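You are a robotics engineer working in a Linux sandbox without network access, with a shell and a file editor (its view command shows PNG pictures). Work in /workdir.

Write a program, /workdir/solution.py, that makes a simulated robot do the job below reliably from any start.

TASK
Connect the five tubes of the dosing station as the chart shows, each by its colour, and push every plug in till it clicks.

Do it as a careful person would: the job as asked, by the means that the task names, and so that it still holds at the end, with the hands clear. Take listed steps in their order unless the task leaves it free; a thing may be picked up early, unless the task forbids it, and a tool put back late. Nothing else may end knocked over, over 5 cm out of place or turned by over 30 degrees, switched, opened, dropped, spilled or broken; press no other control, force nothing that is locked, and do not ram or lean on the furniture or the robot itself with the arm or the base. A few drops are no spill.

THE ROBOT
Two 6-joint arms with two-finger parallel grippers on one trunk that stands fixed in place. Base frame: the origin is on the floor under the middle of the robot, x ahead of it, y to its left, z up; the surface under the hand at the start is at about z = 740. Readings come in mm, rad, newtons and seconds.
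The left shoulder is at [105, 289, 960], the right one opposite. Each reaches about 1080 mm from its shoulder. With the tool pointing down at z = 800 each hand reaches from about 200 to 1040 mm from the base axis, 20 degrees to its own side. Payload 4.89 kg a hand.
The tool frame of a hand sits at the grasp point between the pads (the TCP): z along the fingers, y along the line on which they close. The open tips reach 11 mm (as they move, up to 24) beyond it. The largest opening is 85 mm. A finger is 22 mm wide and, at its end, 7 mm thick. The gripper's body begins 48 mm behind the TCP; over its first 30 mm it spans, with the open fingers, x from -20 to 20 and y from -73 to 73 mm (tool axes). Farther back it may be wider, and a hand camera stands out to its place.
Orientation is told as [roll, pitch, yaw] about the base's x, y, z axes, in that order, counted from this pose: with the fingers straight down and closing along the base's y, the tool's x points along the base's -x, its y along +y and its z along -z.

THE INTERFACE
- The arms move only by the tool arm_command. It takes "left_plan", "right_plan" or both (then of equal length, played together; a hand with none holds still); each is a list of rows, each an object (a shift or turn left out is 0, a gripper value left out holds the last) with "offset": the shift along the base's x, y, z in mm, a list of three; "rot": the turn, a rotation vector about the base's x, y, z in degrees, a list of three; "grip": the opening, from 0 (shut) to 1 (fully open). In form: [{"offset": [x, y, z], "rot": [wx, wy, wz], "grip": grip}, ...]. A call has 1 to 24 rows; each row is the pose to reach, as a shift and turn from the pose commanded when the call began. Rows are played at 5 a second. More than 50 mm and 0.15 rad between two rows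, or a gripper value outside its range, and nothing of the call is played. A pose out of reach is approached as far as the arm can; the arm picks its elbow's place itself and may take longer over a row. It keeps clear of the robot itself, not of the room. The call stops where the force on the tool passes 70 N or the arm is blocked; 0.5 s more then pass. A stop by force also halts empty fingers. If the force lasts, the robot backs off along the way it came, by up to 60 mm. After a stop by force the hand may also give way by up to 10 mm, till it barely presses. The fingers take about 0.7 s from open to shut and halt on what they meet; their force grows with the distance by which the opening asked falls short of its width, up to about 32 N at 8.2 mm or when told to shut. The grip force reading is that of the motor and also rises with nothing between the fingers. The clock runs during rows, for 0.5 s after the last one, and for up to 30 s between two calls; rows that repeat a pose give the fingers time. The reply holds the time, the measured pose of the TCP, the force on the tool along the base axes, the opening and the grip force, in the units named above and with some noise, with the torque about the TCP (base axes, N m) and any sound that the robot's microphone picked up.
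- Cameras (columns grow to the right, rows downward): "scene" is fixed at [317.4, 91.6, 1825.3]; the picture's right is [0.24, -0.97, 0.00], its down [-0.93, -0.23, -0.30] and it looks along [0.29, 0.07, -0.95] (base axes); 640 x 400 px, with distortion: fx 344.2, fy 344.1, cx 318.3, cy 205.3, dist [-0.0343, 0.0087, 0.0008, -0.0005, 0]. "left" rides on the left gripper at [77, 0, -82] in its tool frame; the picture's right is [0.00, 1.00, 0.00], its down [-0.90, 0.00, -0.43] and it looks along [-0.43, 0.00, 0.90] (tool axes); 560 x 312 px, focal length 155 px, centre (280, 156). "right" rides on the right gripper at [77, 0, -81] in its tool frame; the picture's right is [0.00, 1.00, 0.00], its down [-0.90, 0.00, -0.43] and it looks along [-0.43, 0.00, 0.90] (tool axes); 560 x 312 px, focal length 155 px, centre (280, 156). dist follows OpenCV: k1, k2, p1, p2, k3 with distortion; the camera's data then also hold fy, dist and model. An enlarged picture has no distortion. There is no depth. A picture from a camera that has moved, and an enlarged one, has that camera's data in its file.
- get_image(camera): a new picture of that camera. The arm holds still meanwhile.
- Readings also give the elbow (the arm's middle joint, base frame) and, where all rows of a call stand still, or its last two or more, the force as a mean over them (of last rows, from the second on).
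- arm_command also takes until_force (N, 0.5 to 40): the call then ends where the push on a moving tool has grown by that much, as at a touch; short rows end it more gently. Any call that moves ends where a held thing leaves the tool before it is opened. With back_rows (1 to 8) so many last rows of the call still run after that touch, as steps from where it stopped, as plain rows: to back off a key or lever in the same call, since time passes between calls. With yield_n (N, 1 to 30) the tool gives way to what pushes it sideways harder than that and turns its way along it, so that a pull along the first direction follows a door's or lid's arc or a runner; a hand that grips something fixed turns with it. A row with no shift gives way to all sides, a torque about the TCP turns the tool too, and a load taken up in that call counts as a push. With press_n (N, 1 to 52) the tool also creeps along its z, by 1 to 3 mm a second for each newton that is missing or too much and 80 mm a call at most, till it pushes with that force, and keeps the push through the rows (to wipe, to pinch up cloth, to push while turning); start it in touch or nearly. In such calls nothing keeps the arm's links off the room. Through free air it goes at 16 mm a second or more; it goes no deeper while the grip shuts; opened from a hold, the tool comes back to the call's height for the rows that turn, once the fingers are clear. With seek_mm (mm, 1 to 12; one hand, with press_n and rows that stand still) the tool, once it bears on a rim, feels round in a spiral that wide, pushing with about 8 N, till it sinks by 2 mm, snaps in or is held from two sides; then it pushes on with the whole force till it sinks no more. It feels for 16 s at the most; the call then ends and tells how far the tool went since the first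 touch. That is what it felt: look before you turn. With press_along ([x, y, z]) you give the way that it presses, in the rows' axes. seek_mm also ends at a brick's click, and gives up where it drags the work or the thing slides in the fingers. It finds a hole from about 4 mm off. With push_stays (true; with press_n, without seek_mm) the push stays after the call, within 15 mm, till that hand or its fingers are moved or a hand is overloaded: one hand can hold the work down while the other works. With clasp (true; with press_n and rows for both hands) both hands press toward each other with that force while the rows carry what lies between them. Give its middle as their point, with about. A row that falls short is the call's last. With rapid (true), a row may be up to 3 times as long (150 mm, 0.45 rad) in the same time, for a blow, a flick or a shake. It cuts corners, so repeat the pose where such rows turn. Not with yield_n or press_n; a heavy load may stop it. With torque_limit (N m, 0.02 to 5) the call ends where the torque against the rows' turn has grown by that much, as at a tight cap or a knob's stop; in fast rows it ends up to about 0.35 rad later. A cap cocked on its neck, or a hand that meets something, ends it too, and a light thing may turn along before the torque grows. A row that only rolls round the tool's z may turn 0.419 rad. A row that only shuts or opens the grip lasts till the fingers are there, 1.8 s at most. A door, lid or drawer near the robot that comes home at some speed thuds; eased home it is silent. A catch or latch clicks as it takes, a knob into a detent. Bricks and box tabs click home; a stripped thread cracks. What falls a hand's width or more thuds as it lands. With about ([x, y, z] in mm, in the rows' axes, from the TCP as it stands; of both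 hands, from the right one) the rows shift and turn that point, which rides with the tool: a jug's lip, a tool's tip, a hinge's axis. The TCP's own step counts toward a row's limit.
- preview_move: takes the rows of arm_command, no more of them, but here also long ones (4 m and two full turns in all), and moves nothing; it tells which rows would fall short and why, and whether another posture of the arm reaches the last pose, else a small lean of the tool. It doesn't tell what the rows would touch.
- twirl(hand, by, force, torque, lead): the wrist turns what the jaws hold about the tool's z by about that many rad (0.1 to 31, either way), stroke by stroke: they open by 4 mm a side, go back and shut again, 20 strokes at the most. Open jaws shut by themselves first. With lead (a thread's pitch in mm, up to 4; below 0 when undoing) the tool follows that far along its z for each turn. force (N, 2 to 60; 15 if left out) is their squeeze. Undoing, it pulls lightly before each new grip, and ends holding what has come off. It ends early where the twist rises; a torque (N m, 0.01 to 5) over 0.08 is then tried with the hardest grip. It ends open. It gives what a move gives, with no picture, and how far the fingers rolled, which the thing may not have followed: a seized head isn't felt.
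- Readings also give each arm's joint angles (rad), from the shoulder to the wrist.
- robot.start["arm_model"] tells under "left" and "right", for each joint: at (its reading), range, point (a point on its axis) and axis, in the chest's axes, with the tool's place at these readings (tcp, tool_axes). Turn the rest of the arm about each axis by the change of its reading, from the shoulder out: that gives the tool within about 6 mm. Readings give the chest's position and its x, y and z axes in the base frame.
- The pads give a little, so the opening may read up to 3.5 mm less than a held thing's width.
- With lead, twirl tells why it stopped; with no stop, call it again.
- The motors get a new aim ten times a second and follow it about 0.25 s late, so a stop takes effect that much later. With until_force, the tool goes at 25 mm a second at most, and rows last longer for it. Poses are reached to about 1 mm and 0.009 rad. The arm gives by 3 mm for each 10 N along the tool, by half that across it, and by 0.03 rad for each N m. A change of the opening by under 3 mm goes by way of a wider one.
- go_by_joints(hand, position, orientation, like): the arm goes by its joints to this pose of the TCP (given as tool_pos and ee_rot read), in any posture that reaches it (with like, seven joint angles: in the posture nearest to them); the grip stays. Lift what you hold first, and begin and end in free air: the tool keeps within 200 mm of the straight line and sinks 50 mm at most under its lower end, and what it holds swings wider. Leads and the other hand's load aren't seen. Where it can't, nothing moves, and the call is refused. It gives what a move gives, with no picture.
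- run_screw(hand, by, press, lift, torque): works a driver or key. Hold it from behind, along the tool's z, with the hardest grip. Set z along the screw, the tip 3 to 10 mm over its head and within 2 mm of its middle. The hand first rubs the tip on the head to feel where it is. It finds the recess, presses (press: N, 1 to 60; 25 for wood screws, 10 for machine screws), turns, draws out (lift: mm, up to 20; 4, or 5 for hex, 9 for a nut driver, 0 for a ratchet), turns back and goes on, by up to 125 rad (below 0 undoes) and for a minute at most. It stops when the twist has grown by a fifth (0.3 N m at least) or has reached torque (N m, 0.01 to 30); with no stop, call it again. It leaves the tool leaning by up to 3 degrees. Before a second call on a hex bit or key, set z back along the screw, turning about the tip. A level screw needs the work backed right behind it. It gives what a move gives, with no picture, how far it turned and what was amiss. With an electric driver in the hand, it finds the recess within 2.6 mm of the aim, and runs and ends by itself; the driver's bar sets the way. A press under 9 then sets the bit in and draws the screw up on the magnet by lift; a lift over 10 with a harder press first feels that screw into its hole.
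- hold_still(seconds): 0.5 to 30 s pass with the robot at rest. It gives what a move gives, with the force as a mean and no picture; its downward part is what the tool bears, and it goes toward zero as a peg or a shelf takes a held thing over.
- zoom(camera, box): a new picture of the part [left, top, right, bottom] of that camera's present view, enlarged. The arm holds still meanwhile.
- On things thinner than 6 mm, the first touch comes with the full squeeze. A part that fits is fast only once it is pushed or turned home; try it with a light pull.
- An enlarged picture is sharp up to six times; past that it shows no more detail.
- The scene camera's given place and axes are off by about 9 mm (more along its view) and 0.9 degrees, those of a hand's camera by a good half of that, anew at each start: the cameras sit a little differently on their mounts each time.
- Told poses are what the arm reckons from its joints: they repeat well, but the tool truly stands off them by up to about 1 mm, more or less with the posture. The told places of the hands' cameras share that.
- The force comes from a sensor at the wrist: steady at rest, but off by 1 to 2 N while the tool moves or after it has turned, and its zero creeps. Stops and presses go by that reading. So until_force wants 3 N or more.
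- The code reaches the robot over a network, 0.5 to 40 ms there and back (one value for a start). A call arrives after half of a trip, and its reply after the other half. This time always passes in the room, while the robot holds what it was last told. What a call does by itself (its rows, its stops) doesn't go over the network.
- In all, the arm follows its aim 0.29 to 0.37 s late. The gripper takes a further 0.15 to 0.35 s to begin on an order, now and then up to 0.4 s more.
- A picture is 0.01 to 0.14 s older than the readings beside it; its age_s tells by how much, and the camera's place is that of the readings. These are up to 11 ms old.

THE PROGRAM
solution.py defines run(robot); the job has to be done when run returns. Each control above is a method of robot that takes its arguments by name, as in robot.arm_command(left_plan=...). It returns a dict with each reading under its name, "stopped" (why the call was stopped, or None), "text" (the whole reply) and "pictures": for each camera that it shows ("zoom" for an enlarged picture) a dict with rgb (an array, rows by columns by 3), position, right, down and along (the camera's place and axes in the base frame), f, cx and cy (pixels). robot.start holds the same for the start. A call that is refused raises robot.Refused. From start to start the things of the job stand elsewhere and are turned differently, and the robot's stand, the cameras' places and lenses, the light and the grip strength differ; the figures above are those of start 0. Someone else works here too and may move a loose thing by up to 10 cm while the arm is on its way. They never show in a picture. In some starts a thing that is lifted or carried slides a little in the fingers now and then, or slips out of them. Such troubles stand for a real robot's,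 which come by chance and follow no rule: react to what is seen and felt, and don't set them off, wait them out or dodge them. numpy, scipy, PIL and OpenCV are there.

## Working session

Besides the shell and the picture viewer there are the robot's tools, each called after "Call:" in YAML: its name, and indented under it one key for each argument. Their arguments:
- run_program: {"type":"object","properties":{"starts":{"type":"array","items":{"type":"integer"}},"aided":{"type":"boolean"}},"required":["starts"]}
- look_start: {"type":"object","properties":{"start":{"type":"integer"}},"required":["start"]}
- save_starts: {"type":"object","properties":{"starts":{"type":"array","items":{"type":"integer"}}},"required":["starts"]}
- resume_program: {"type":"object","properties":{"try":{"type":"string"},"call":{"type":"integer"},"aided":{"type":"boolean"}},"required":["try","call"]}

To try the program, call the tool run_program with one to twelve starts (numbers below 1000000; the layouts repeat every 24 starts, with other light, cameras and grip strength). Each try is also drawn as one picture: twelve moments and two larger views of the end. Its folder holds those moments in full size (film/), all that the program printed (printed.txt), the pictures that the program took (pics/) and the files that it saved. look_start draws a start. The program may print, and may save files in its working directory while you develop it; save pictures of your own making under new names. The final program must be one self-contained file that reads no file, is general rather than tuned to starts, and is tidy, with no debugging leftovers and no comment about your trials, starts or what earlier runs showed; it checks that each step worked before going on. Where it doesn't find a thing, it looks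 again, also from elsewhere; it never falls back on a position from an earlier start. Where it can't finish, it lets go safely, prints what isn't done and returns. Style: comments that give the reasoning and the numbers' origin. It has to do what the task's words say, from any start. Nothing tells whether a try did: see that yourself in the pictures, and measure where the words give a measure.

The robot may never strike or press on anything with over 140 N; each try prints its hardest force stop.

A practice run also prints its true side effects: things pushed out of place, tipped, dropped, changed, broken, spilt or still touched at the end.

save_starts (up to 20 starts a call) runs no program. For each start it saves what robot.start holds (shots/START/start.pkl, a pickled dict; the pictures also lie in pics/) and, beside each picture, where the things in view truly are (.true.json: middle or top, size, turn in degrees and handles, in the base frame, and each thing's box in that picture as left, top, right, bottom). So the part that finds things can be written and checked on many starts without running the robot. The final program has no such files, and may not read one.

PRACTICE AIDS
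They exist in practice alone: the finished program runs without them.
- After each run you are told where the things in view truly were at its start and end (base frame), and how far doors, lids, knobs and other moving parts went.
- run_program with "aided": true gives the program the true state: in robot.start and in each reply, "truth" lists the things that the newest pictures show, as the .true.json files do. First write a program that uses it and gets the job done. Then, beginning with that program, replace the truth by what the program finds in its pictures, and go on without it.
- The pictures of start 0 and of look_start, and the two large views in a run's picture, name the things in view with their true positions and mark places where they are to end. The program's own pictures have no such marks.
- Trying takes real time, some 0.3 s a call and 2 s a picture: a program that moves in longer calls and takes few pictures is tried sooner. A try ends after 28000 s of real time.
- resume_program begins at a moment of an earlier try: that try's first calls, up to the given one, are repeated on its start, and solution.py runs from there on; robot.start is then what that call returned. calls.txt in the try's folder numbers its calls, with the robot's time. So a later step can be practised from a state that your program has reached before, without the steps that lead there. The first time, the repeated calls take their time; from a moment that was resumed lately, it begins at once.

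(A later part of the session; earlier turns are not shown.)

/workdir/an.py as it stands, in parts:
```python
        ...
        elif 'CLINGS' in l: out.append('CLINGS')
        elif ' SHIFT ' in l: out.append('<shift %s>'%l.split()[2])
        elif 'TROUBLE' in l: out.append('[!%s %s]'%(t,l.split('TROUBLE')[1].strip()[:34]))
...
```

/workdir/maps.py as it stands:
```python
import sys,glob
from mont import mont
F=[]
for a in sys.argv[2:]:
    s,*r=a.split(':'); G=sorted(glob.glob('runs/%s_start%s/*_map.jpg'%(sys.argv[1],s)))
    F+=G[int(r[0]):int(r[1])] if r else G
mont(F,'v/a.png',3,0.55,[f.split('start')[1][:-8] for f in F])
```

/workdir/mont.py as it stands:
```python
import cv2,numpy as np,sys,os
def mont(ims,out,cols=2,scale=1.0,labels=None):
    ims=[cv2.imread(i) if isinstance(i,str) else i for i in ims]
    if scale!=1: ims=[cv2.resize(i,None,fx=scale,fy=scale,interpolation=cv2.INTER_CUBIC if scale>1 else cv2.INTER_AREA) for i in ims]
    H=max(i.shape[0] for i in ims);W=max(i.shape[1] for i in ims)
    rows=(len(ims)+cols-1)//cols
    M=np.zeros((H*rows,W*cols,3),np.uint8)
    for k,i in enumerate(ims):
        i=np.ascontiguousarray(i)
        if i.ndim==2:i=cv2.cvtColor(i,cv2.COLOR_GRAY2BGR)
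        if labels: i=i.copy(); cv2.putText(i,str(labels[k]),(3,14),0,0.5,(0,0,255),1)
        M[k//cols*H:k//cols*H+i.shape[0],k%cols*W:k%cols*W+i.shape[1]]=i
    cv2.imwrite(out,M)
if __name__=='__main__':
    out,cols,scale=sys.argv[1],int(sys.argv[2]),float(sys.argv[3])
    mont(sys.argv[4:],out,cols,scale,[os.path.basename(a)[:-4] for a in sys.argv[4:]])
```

Call:
run_program:
  starts: [164,167,166,152,155,165,160,147,151,153,161,162]

```text
start 164: the program ran to its end; ended at 674 s after 357 calls; force stops 0; side effects: none; picture: runs/016_start164/film.png
truly, at the start (base frame, mm): blue tube middle [641.0, 192.0, 745.0]; blue plug middle [638.0, 380.0, 748.0], turned 1.0 degrees; blue plug middle [643.0, 5.0, 748.0], turned 1.0 degrees; blue tube middle [571.0, 156.0, 745.0]; blue plug middle [577.0, 343.0, 748.0], turned -2.0 degrees; blue plug middle [567.0, -32.0, 748.0], turned -2.0 degrees; white tube middle [487.0, 183.0, 745.0]; white plug middle [494.0, 371.0, 748.0], turned -2.0 degrees; white plug middle [478.0, -4.0, 748.0], turned -2.0 degrees; yellow tube middle [686.0, -72.0, 745.0]; yellow plug middle [706.0, 115.0, 748.0], turned -6.0 degrees; yellow plug middle [669.0, -258.0, 748.0], turned -6.0 degrees; yellow tube middle [507.0, 71.0, 745.0]; yellow plug middle [536.0, 256.0, 748.0], turned -9.0 degrees; yellow plug middle [477.0, -114.0, 748.0], turned -9.0 degrees; gum can middle [819.0, -215.0, 851.0], turned -90.0 degrees
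truly, at the end (base frame, mm): blue tube middle [611.0, 405.0, 774.0]; blue plug middle [685.0, 473.0, 790.0], turned -84.0 degrees; blue plug middle [728.0, 380.0, 790.0], turned 90.0 degrees; blue tube middle [637.0, 225.0, 778.0]; blue plug middle [728.0, 320.0, 790.0], turned 90.0 degrees; blue plug middle [728.0, 128.0, 790.0], turned 89.0 degrees; white tube middle [634.0, 144.0, 768.0]; white plug middle [727.0, 225.0, 789.0], turned -90.0 degrees; white plug middle [728.0, 72.0, 790.0], turned 90.0 degrees; yellow tube middle [628.0, -160.0, 772.0]; yellow plug middle [727.0, -121.0, 790.0], turned -91.0 degrees; yellow plug middle [726.0, -215.0, 790.0], turned 90.0 degrees; yellow tube middle [629.0, -30.0, 771.0]; yellow plug middle [728.0, 16.0, 790.0], turned -90.0 degrees; yellow plug middle [727.0, -61.0, 790.0], turned 90.0 degrees
All five tubes are connected.

start 167: the program ran to its end; ended at 699 s after 369 calls; force stops 0; side effects: none; picture: runs/016_start167/film.png
truly, at the start (base frame, mm): blue tube middle [641.0, 322.0, 745.0]; blue plug middle [615.0, 507.0, 748.0], turned 8.0 degrees; blue plug middle [665.0, 136.0, 748.0], turned 8.0 degrees; blue tube middle [568.0, 170.0, 745.0]; blue plug middle [547.0, 356.0, 748.0], turned 15.0 degrees; blue plug middle [559.0, -17.0, 748.0], turned -7.0 degrees; white tube middle [468.0, 37.0, 745.0]; white plug middle [460.0, 224.0, 748.0], turned 2.0 degrees; white plug middle [474.0, -150.0, 748.0], turned 2.0 degrees; yellow tube middle [598.0, -9.0, 745.0]; yellow plug middle [614.0, 177.0, 748.0], turned -5.0 degrees; yellow plug middle [584.0, -196.0, 748.0], turned -5.0 degrees; yellow tube middle [582.0, 124.0, 749.0]; yellow plug middle [490.0, 277.0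, 748.0], turned 45.0 degrees; yellow plug middle [584.0, -56.0, 748.0], turned -18.0 degrees; developer can middle [820.0, 475.0, 851.0], turned -90.0 degrees
truly, at the end (base frame, mm): blue tube middle [630.0, 421.0, 771.0]; blue plug middle [728.0, 475.0, 790.0], turned -90.0 degrees; blue plug middle [728.0, 380.0, 790.0], turned 90.0 degrees; blue tube middle [629.0, 219.0, 783.0]; blue plug middle [727.0, 320.0, 790.0], turned -89.0 degrees; blue plug middle [711.0, 130.0, 790.0], turned 90.0 degrees; white tube middle [650.0, 114.0, 789.0]; white plug middle [727.0, 224.0, 790.0], turned -88.0 degrees; white plug middle [712.0, 73.0, 789.0], turned 90.0 degrees; yellow tube middle [623.0, -160.0, 771.0]; yellow plug middle [727.0, -122.0, 790.0], turned -89.0 degrees; yellow plug middle [714.0, -222.0, 790.0], turned 87.0 degrees; yellow tube middle [665.0, 58.0, 778.0]; yellow plug middle [604.0, 158.0, 755.0], turned 38.0 degrees; yellow plug middle [711.0, 17.0, 790.0], turned 93.0 degrees
Looking again, since the tube caught on something or slipped out.
Not connected: the yellow tube from FEED GUM to GUM pump OUT.

start 166: the program ran to its end; ended at 720 s after 382 calls; force stops 0; side effects: none; picture: runs/016_start166/film.png
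truly, at the start (base frame, mm): blue tube middle [611.0, 284.0, 745.0]; blue plug middle [628.0, 471.0, 748.0], turned -6.0 degrees; blue plug middle [591.0, 97.0, 748.0], turned -6.0 degrees; blue tube middle [512.0, 339.0, 745.0]; blue plug middle [506.0, 526.0, 748.0], turned 2.0 degrees; blue plug middle [520.0, 152.0, 748.0], turned 2.0 degrees; white tube middle [536.0, 173.0, 745.0]; white plug middle [541.0, 360.0, 748.0], turned -2.0 degrees; white plug middle [530.0, -15.0, 748.0], turned -2.0 degrees; yellow tube middle [565.0, 42.0, 745.0]; yellow plug middle [559.0, 230.0, 748.0], turned 2.0 degrees; yellow plug middle [573.0, -145.0, 748.0], turned 2.0 degrees; yellow tube middle [501.0, 59.0, 745.0]; yellow plug middle [497.0, 247.0, 748.0], turned 1.0 degrees; yellow plug middle [504.0, -128.0, 748.0], turned 1.0 degrees; gum can middle [741.0, -167.0, 851.0], turned -93.0 degrees
truly, at the end (base frame, mm): blue tube middle [587.0, 270.0, 773.0]; blue plug middle [678.0, 370.0, 790.0], turned -90.0 degrees; blue plug middle [677.0, 178.0, 790.0], turned 90.0 degrees; blue tube middle [575.0, 477.0, 772.0]; blue plug middle [671.0, 528.0, 790.0], turned -78.0 degrees; blue plug middle [676.0, 430.0, 790.0], turned 90.0 degrees; white tube middle [573.0, 187.0, 773.0]; white plug middle [658.0, 271.0, 790.0], turned -89.0 degrees; white plug middle [677.0, 122.0, 790.0], turned 90.0 degrees; yellow tube middle [566.0, -104.0, 778.0]; yellow plug middle [677.0, -71.0, 790.0], turned -90.0 degrees; yellow plug middle [648.0, -163.0, 790.0], turned 87.0 degrees; yellow tube middle [579.0, 20.0, 772.0]; yellow plug middle [677.0, 66.0, 790.0], turned -90.0 degrees; yellow plug middle [677.0, -11.0, 790.0], turned 90.0 degrees
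All five tubes are connected.

start 152: the program ran to its end; ended at 649 s after 348 calls; force stops 0; side effects: none; picture: runs/016_start152/film.png
truly, at the start (base frame, mm): blue tube middle [657.0, 245.0, 745.0]; blue plug middle [637.0, 431.0, 748.0], turned 6.0 degrees; blue plug middle [675.0, 58.0, 748.0], turned 6.0 degrees; blue tube middle [581.0, 317.0, 745.0]; blue plug middle [590.0, 504.0, 748.0], turned -3.0 degrees; blue plug middle [573.0, 130.0, 748.0], turned -3.0 degrees; white tube middle [593.0, 132.0, 745.0]; white plug middle [619.0, 318.0, 748.0], turned -8.0 degrees; white plug middle [568.0, -54.0, 748.0], turned -8.0 degrees; yellow tube middle [596.0, -18.0, 745.0]; yellow plug middle [628.0, 166.0, 748.0], turned -14.0 degrees; yellow plug middle [576.0, -205.0, 748.0], turned -6.0 degrees; yellow tube middle [515.0, 59.0, 745.0]; yellow plug middle [522.0, 246.0, 748.0], turned -2.0 degrees; yellow plug middle [508.0, -129.0, 748.0], turned -2.0 degrees; developer can middle [807.0, 475.0, 851.0], turned -87.0 degrees
truly, at the end (base frame, mm): blue tube middle [637.0, 219.0, 774.0]; blue plug middle [727.0, 320.0, 790.0], turned -90.0 degrees; blue plug middle [727.0, 128.0, 790.0], turned 90.0 degrees; blue tube middle [622.0, 425.0, 771.0]; blue plug middle [715.0, 470.0, 790.0], turned -87.0 degrees; blue plug middle [727.0, 380.0, 790.0], turned 91.0 degrees; white tube middle [608.0, 133.0, 771.0]; white plug middle [672.0, 221.0, 790.0], turned -90.0 degrees; white plug middle [727.0, 72.0, 790.0], turned 90.0 degrees; yellow tube middle [612.0, -157.0, 777.0]; yellow plug middle [727.0, -121.0, 790.0], turned -90.0 degrees; yellow plug middle [688.0, -213.0, 790.0], turned 87.0 degrees; yellow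 tube middle [629.0, -30.0, 771.0]; yellow plug middle [727.0, 16.0, 790.0], turned -90.0 degrees; yellow plug middle [727.0, -61.0, 790.0], turned 90.0 degrees
All five tubes are connected.

start 155: the program ran to its end; ended at 824 s after 420 calls; force stops 0; side effects: none; picture: runs/016_start155/film.png
truly, at the start (base frame, mm): blue tube middle [542.0, 183.0, 745.0]; blue plug middle [653.0, 316.0, 748.0], turned -23.0 degrees; blue plug middle [388.0, 129.0, 703.0], turned -91.0 degrees; blue tube middle [592.0, 167.0, 747.0]; blue plug middle [567.0, 351.0, 748.0], turned 8.0 degrees; blue plug middle [656.0, -8.0, 748.0], turned 27.0 degrees; white tube middle [501.0, 244.0, 745.0]; white plug middle [528.0, 429.0, 748.0], turned -8.0 degrees; white plug middle [475.0, 58.0, 748.0], turned -6.0 degrees; yellow tube middle [636.0, -43.0, 749.0]; yellow plug middle [693.0, 135.0, 748.0], turned -21.0 degrees; yellow plug middle [596.0, -226.0, 748.0], turned -11.0 degrees; yellow tube middle [558.0, 68.0, 747.0]; yellow plug middle [589.0, 251.0, 749.0], turned -24.0 degrees; yellow plug middle [569.0, -118.0, 748.0], turned 8.0 degrees; developer can middle [820.0, 475.0, 851.0], turned -90.0 degrees
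truly, at the end (base frame, mm): blue tube middle [632.0, 410.0, 769.0]; blue plug middle [727.0, 474.0, 790.0], turned -89.0 degrees; blue plug middle [728.0, 380.0, 790.0], turned 90.0 degrees; blue tube middle [660.0, 186.0, 785.0]; blue plug middle [728.0, 320.0, 790.0], turned -89.0 degrees; blue plug middle [727.0, 128.0, 790.0], turned 91.0 degrees; white tube middle [636.0, 161.0, 768.0]; white plug middle [727.0, 225.0, 790.0], turned -90.0 degrees; white plug middle [727.0, 72.0, 790.0], turned 90.0 degrees; yellow tube middle [629.0, -161.0, 771.0]; yellow plug middle [727.0, -121.0, 790.0], turned -90.0 degrees; yellow plug middle [727.0, -215.0, 790.0], turned 90.0 degrees; yellow tube middle [651.0, 27.0, 778.0]; yellow plug middle [727.0, 16.0, 790.0], turned -91.0 degrees; yellow plug middle [726.0, -61.0, 790.0], turned 90.0 degrees
All five tubes are connected.

start 165: the program ran to its end; ended at 552 s after 308 calls; force stops 0; side effects: none; picture: runs/016_start165/film.png
truly, at the start (base frame, mm): blue tube middle [656.0, 232.0, 745.0]; blue plug middle [648.0, 419.0, 748.0], turned 3.0 degrees; blue plug middle [660.0, 44.0, 748.0], turned 2.0 degrees; blue tube middle [585.0, 318.0, 745.0]; blue plug middle [583.0, 506.0, 748.0], turned 2.0 degrees; blue plug middle [593.0, 131.0, 748.0], turned 2.0 degrees; white tube middle [427.0, 185.0, 745.0]; white plug middle [437.0, 372.0, 748.0], turned -3.0 degrees; white plug middle [416.0, -3.0, 748.0], turned -3.0 degrees; yellow tube middle [618.0, 106.0, 745.0]; yellow plug middle [596.0, 292.0, 748.0], turned 17.0 degrees; yellow plug middle [607.0, -80.0, 748.0], turned -6.0 degrees; yellow tube middle [458.0, -8.0, 745.0]; yellow plug middle [458.0, 179.0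, 748.0], turned 0.0 degrees; yellow plug middle [456.0, -196.0, 748.0], turned 0.0 degrees; developer can middle [766.0, 525.0, 851.0], turned -87.0 degrees
truly, at the end (base frame, mm): blue tube middle [588.0, 270.0, 772.0]; blue plug middle [677.0, 370.0, 790.0], turned -90.0 degrees; blue plug middle [677.0, 178.0, 790.0], turned 90.0 degrees; blue tube middle [577.0, 479.0, 772.0]; blue plug middle [674.0, 520.0, 790.0], turned -87.0 degrees; blue plug middle [678.0, 430.0, 790.0], turned 90.0 degrees; white tube middle [582.0, 194.0, 774.0]; white plug middle [678.0, 275.0, 790.0], turned -90.0 degrees; white plug middle [677.0, 122.0, 790.0], turned 89.0 degrees; yellow tube middle [579.0, 36.0, 771.0]; yellow plug middle [678.0, 66.0, 790.0], turned -90.0 degrees; yellow plug middle [677.0, -11.0, 790.0], turned 90.0 degrees; yellow tube middle [579.0, -125.0, 772.0]; yellow plug middle [677.0, -71.0, 790.0], turned -90.0 degrees; yellow plug middle [677.0, -165.0, 790.0], turned 90.0 degrees
All five tubes are connected.

start 160: the program ran to its end; ended at 756 s after 387 calls; force stops 0; side effects: none; picture: runs/016_start160/film.png
truly, at the start (base frame, mm): blue tube middle [674.0, 347.0, 745.0]; blue plug middle [696.0, 534.0, 748.0], turned -7.0 degrees; blue plug middle [650.0, 161.0, 748.0], turned -7.0 degrees; blue tube middle [580.0, 246.0, 745.0]; blue plug middle [588.0, 433.0, 748.0], turned -2.0 degrees; blue plug middle [575.0, 58.0, 748.0], turned -2.0 degrees; white tube middle [550.0, 118.0, 745.0]; white plug middle [512.0, 301.0, 748.0], turned 12.0 degrees; white plug middle [582.0, -66.0, 748.0], turned 11.0 degrees; yellow tube middle [660.0, 83.0, 745.0]; yellow plug middle [617.0, 266.0, 748.0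], turned 13.0 degrees; yellow plug middle [704.0, -99.0, 748.0], turned 13.0 degrees; yellow tube middle [504.0, 23.0, 745.0]; yellow plug middle [448.0, 202.0, 748.0], turned 19.0 degrees; yellow plug middle [542.0, -160.0, 748.0], turned 8.0 degrees; developer can middle [810.0, 495.0, 851.0], turned -82.0 degrees
truly, at the end (base frame, mm): blue tube middle [624.0, 420.0, 771.0]; blue plug middle [719.0, 482.0, 790.0], turned -82.0 degrees; blue plug middle [727.0, 380.0, 790.0], turned 91.0 degrees; blue tube middle [635.0, 230.0, 778.0]; blue plug middle [726.0, 319.0, 790.0], turned -89.0 degrees; blue plug middle [727.0, 128.0, 790.0], turned 89.0 degrees; white tube middle [625.0, 139.0, 771.0]; white plug middle [709.0, 223.0, 790.0], turned -90.0 degrees; white plug middle [728.0, 72.0, 790.0], turned 90.0 degrees; yellow tube middle [628.0, -14.0, 772.0]; yellow plug middle [727.0, 16.0, 790.0], turned -90.0 degrees; yellow plug middle [726.0, -61.0, 790.0], turned 90.0 degrees; yellow tube middle [617.0, -171.0, 771.0]; yellow plug middle [726.0, -121.0, 790.0], turned -90.0 degrees; yellow plug middle [704.0, -216.0, 790.0], turned 91.0 degrees
Looking again, since the tube caught on something or slipped out.
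All five tubes are connected.

start 147: the program ran to its end; ended at 627 s after 341 calls; force stops 0; side effects: none; picture: runs/016_start147/film.png
truly, at the start (base frame, mm): blue tube middle [666.0, 237.0, 745.0]; blue plug middle [675.0, 425.0, 748.0], turned -3.0 degrees; blue plug middle [670.0, 50.0, 748.0], turned 4.0 degrees; blue tube middle [532.0, 214.0, 745.0]; blue plug middle [511.0, 400.0, 748.0], turned 7.0 degrees; blue plug middle [540.0, 28.0, 748.0], turned -4.0 degrees; white tube middle [483.0, 105.0, 745.0]; white plug middle [473.0, 293.0, 748.0], turned 3.0 degrees; white plug middle [493.0, -82.0, 748.0], turned 3.0 degrees; yellow tube middle [658.0, 0.0, 744.0]; yellow plug middle [679.0, 186.0, 748.0], turned -4.0 degrees; yellow plug middle [643.0, -187.0, 748.0], turned -5.0 degrees; yellow tube middle [558.0, -1.0, 745.0]; yellow plug middle [602.0, 181.0, 748.0], turned -15.0 degrees; yellow plug middle [507.0, -182.0, 748.0], turned -15.0 degrees; gum can middle [801.0, -226.0, 851.0], turned -101.0 degrees
truly, at the end (base frame, mm): blue tube middle [625.0, 423.0, 771.0]; blue plug middle [728.0, 475.0, 790.0], turned -90.0 degrees; blue plug middle [718.0, 381.0, 790.0], turned 91.0 degrees; blue tube middle [634.0, 228.0, 773.0]; blue plug middle [720.0, 321.0, 790.0], turned -89.0 degrees; blue plug middle [727.0, 128.0, 790.0], turned 90.0 degrees; white tube middle [632.0, 144.0, 776.0]; white plug middle [727.0, 225.0, 790.0], turned -90.0 degrees; white plug middle [727.0, 72.0, 790.0], turned 90.0 degrees; yellow tube middle [623.0, -144.0, 770.0]; yellow plug middle [727.0, -121.0, 790.0], turned -91.0 degrees; yellow plug middle [711.0, -209.0, 790.0], turned 79.0 degrees; yellow tube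 middle [629.0, -30.0, 771.0]; yellow plug middle [727.0, 16.0, 790.0], turned -90.0 degrees; yellow plug middle [727.0, -61.0, 790.0], turned 90.0 degrees
All five tubes are connected.

start 151: the program ran to its end; ended at 747 s after 386 calls; force stops 0; side effects: none; picture: runs/016_start151/film.png
truly, at the start (base frame, mm): blue tube middle [674.0, 182.0, 748.0]; blue plug middle [691.0, 367.0, 748.0], turned -10.0 degrees; blue plug middle [700.0, 0.0, 749.0], turned 19.0 degrees; blue tube middle [551.0, 212.0, 745.0]; blue plug middle [535.0, 399.0, 748.0], turned 6.0 degrees; blue plug middle [566.0, 26.0, 748.0], turned 3.0 degrees; white tube middle [488.0, 90.0, 745.0]; white plug middle [509.0, 276.0, 748.0], turned -2.0 degrees; white plug middle [451.0, -94.0, 748.0], turned -13.0 degrees; yellow tube middle [637.0, -59.0, 745.0]; yellow plug middle [684.0, 122.0, 748.0], turned -12.0 degrees; yellow plug middle [598.0, -242.0, 748.0], turned -12.0 degrees; yellow tube middle [581.0, 21.0, 745.0]; yellow plug middle [598.0, 207.0, 748.0], turned -6.0 degrees; yellow plug middle [555.0, -165.0, 748.0], turned -8.0 degrees; developer can middle [791.0, 480.0, 851.0], turned -83.0 degrees
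truly, at the end (base frame, mm): blue tube middle [635.0, 222.0, 772.0]; blue plug middle [728.0, 320.0, 790.0], turned -90.0 degrees; blue plug middle [723.0, 131.0, 790.0], turned 90.0 degrees; blue tube middle [615.0, 419.0, 771.0]; blue plug middle [700.0, 469.0, 790.0], turned -83.0 degrees; blue plug middle [728.0, 380.0, 790.0], turned 90.0 degrees; white tube middle [630.0, 146.0, 775.0]; white plug middle [728.0, 225.0, 790.0], turned -90.0 degrees; white plug middle [723.0, 75.0, 790.0], turned 90.0 degrees; yellow tube middle [629.0, -171.0, 772.0]; yellow plug middle [727.0, -121.0, 790.0], turned -90.0 degrees; yellow plug middle [723.0, -215.0, 790.0], turned 91.0 degrees; yellow tube middle [626.0, -31.0, 773.0]; yellow plug middle [722.0, 19.0, 790.0], turned -91.0 degrees; yellow plug middle [727.0, -61.0, 790.0], turned 90.0 degrees
All five tubes are connected.

start 153: the program ran to its end; ended at 604 s after 320 calls; force stops 0; side effects: none; picture: runs/016_start153/film.png
truly, at the start (base frame, mm): blue tube middle [664.0, 311.0, 746.0]; blue plug middle [636.0, 496.0, 748.0], turned 8.0 degrees; blue plug middle [703.0, 128.0, 748.0], turned 18.0 degrees; blue tube middle [681.0, 228.0, 745.0]; blue plug middle [697.0, 415.0, 748.0], turned -4.0 degrees; blue plug middle [667.0, 41.0, 748.0], turned -3.0 degrees; white tube middle [497.0, 143.0, 745.0]; white plug middle [517.0, 330.0, 748.0], turned -6.0 degrees; white plug middle [477.0, -43.0, 748.0], turned -6.0 degrees; yellow tube middle [637.0, -70.0, 745.0]; yellow plug middle [615.0, 116.0, 748.0], turned 7.0 degrees; yellow plug middle [662.0, -256.0, 748.0], turned 7.0 degrees; yellow tube middle [524.0, 27.0, 745.0]; yellow plug middle [538.0, 214.0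, 748.0], turned -5.0 degrees; yellow plug middle [507.0, -160.0, 748.0], turned -5.0 degrees; gum can middle [802.0, -229.0, 851.0], turned -101.0 degrees
truly, at the end (base frame, mm): blue tube middle [621.0, 423.0, 772.0]; blue plug middle [717.0, 480.0, 790.0], turned -87.0 degrees; blue plug middle [722.0, 384.0, 790.0], turned 89.0 degrees; blue tube middle [635.0, 230.0, 772.0]; blue plug middle [720.0, 324.0, 790.0], turned -92.0 degrees; blue plug middle [727.0, 128.0, 790.0], turned 90.0 degrees; white tube middle [631.0, 140.0, 773.0]; white plug middle [724.0, 220.0, 790.0], turned -89.0 degrees; white plug middle [727.0, 72.0, 790.0], turned 90.0 degrees; yellow tube middle [617.0, -147.0, 772.0]; yellow plug middle [717.0, -118.0, 790.0], turned -92.0 degrees; yellow plug middle [712.0, -211.0, 790.0], turned 79.0 degrees; yellow tube middle [625.0, -24.0, 771.0]; yellow plug middle [727.0, 16.0, 790.0], turned -90.0 degrees; yellow plug middle [719.0, -58.0, 790.0], turned 88.0 degrees
All five tubes are connected.

start 161: the program ran to its end; ended at 649 s after 353 calls; force stops 0; side effects: none; picture: runs/016_start161/film.png
truly, at the start (base frame, mm): blue tube middle [639.0, 234.0, 745.0]; blue plug middle [662.0, 420.0, 748.0], turned -7.0 degrees; blue plug middle [615.0, 48.0, 748.0], turned -7.0 degrees; blue tube middle [501.0, 358.0, 745.0]; blue plug middle [508.0, 545.0, 748.0], turned 1.0 degrees; blue plug middle [456.0, 180.0, 748.0], turned -26.0 degrees; white tube middle [544.0, 272.0, 745.0]; white plug middle [577.0, 457.0, 748.0], turned -11.0 degrees; white plug middle [508.0, 88.0, 748.0], turned -14.0 degrees; yellow tube middle [582.0, 130.0, 745.0]; yellow plug middle [628.0, 312.0, 748.0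], turned -14.0 degrees; yellow plug middle [539.0, -52.0, 748.0], turned -14.0 degrees; yellow tube middle [437.0, 89.0, 745.0]; yellow plug middle [412.0, 275.0, 748.0], turned 7.0 degrees; yellow plug middle [460.0, -96.0, 748.0], turned 7.0 degrees; developer can middle [762.0, 536.0, 851.0], turned -86.0 degrees
truly, at the end (base frame, mm): blue tube middle [587.0, 270.0, 776.0]; blue plug middle [677.0, 370.0, 790.0], turned -90.0 degrees; blue plug middle [677.0, 173.0, 790.0], turned 90.0 degrees; blue tube middle [575.0, 483.0, 772.0]; blue plug middle [670.0, 530.0, 790.0], turned -86.0 degrees; blue plug middle [677.0, 430.0, 790.0], turned 90.0 degrees; white tube middle [584.0, 182.0, 775.0]; white plug middle [677.0, 274.0, 790.0], turned -89.0 degrees; white plug middle [677.0, 117.0, 790.0], turned 90.0 degrees; yellow tube middle [589.0, 59.0, 773.0]; yellow plug middle [677.0, 61.0, 790.0], turned -91.0 degrees; yellow plug middle [677.0, -11.0, 790.0], turned 90.0 degrees; yellow tube middle [579.0, -125.0, 771.0]; yellow plug middle [677.0, -71.0, 790.0], turned -90.0 degrees; yellow plug middle [677.0, -165.0, 790.0], turned 90.0 degrees
Looking again, since the tube caught on something or slipped out.
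All five tubes are connected.

start 162: the program ran to its end; ended at 582 s after 321 calls; force stops 0; side effects: none; picture: runs/016_start162/film.png
truly, at the start (base frame, mm): blue tube middle [653.0, 438.0, 745.0]; blue plug middle [657.0, 625.0, 748.0], turned -2.0 degrees; blue plug middle [647.0, 250.0, 748.0], turned -5.0 degrees; blue tube middle [492.0, 330.0, 745.0]; blue plug middle [472.0, 517.0, 748.0], turned 8.0 degrees; blue plug middle [510.0, 144.0, 751.0], turned 7.0 degrees; white tube middle [533.0, 234.0, 744.0]; white plug middle [548.0, 421.0, 748.0], turned -5.0 degrees; white plug middle [516.0, 47.0, 748.0], turned -5.0 degrees; yellow tube middle [583.0, 147.0, 745.0]; yellow plug middle [569.0, 333.0, 748.0], turned 14.0 degrees; yellow plug middle [555.0, -37.0, 748.0], turned -13.0 degrees; yellow tube middle [488.0, 42.0, 745.0]; yellow plug middle [461.0, 227.0, 748.0], turned 8.0 degrees; yellow plug middle [514.0, -144.0, 748.0], turned 8.0 degrees; gum can middle [769.0, -115.0, 851.0], turned -90.0 degrees
truly, at the end (base frame, mm): blue tube middle [580.0, 522.0, 770.0]; blue plug middle [677.0, 575.0, 790.0], turned -90.0 degrees; blue plug middle [677.0, 480.0, 790.0], turned 90.0 degrees; blue tube middle [582.0, 329.0, 771.0]; blue plug middle [677.0, 420.0, 790.0], turned -90.0 degrees; blue plug middle [663.0, 227.0, 790.0], turned 92.0 degrees; white tube middle [576.0, 245.0, 775.0]; white plug middle [678.0, 325.0, 790.0], turned -90.0 degrees; white plug middle [664.0, 171.0, 790.0], turned 92.0 degrees; yellow tube middle [573.0, 81.0, 771.0]; yellow plug middle [667.0, 115.0, 790.0], turned -88.0 degrees; yellow plug middle [677.0, 39.0, 790.0], turned 90.0 degrees; yellow tube middle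 [579.0, -75.0, 770.0]; yellow plug middle [677.0, -21.0, 790.0], turned -90.0 degrees; yellow plug middle [677.0, -115.0, 790.0], turned 90.0 degrees
All five tubes are connected.
```

```bash
cd /workdir; cp solution.py sol_run016.py; sed -i "s/elif ' SHIFT ' in l:/elif 'CLINGS' in l: out.append('CLINGS')\n        elif ' SHIFT ' in l:/" an.py; python an.py 016 | cut -c1-420; python maps.py 016 167
```

```text
016_start147 r:GcO <shift 146> CLINGS r:GpI <shift 77> l:DcO <shift 35> l:DpI l:FG l:GpO l:FD l:DpO l:WcO l:FR
016_start151 r:GcO <shift 115> <shift 73> <shift 351> CLINGS <shift 87> r:GpI l:DpO l:FD l:DcO l:DpI l:WcO l:FR <shift 46> l:GpO <shift 125> l:FG
016_start152 r:GcO <shift 327> CLINGS <shift 348> <shift 160> CLINGS r:GpI l:FD l:DpO l:DcO l:DpI l:FR l:WcO l:GpO l:FG
016_start153 r:GcO r:GpI (seek 341) l:DcO <shift 102> l:DpI (seek 646) l:FD <shift 98> l:DpO l:GpO (seek 941) l:FG l:WcO l:FR
016_start155 l:DcO <shift 85> l:DpI r:GcO r:GpI l:FD <shift 291> <shift 98> CLINGS <shift 116> CLINGS <shift 150> CLINGS <shift 162> CLINGS <shift 158> l:GpO l:FG l:WcO (seek 1588) l:FR r:DpO
016_start160 <shift 119> <shift 96> l:FR (seek 400) l:WcO r:GcO r:GpI r:GpO <shift 214> <shift 120> r:FG l:FD l:DpO l:DcO <shift 107> [!1389 the tube caught on something or sl] <shift 92> l:DpI
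016_start161 l:FR l:WcO l:GpO <shift 99> l:FG l:DcO l:DpI r:GcO r:GpI <shift 96> l:DpO <shift 122> [!1161 the tube caught on something or sl] <shift 119> l:FD
016_start162 l:DcO l:DpI (seek 331) l:GpO l:FG r:GcO (seek 647) l:GpI l:DpO <shift 61> l:FD <shift 175> l:FR l:WcO
016_start164 r:GcO r:GpI l:DcO <shift 301> CLINGS l:GpO l:FG l:FR l:WcO (seek 905) <shift 297> l:DpI <shift 45> l:FD (seek 1213) <shift 97> l:DpO
016_start165 l:GpO l:FG l:DcO l:DpI <shift 98> l:DpO l:FD r:GcO r:GpI l:WcO l:FR
016_start166 r:GcO <shift 236> CLINGS <shift 24> l:GpI l:FD l:DpO l:DcO <shift 137> <shift 65> l:DpI l:FG l:GpO (seek 1141) <shift 70> l:WcO <shift 70> l:FR
016_start167 l:DcO <shift 36> l:DpI r:GcO l:DpO l:FD l:FR l:WcO (seek 884) <shift 175> <shift 84> r:GpI r:GpO [!1183 the tube caught on something or sl] r:FG <shift 200> (?1378 ['FEED GUM', 'WATER can OUT'] loops [6, 9, 89, 10])
far 120 [0.39 0.64 0.79 0.92 0.97 1.  ]
near 120 [0.47 0.74 0.8  0.92 0.97 1.  ]
held1 119 [0.52 0.62 0.67 0.76 0.83 0.87]
held2 119 [0.44 0.58 0.66 0.78 0.83 0.86]
hole1 119 [0.02 0.04 0.09 0.45 1.03 2.93]
hole2 119 [0.04 0.07 0.12 0.31 0.64 1.38]
room 358 [ 6.21  6.53  6.98  7.86  8.63 10.64]
```

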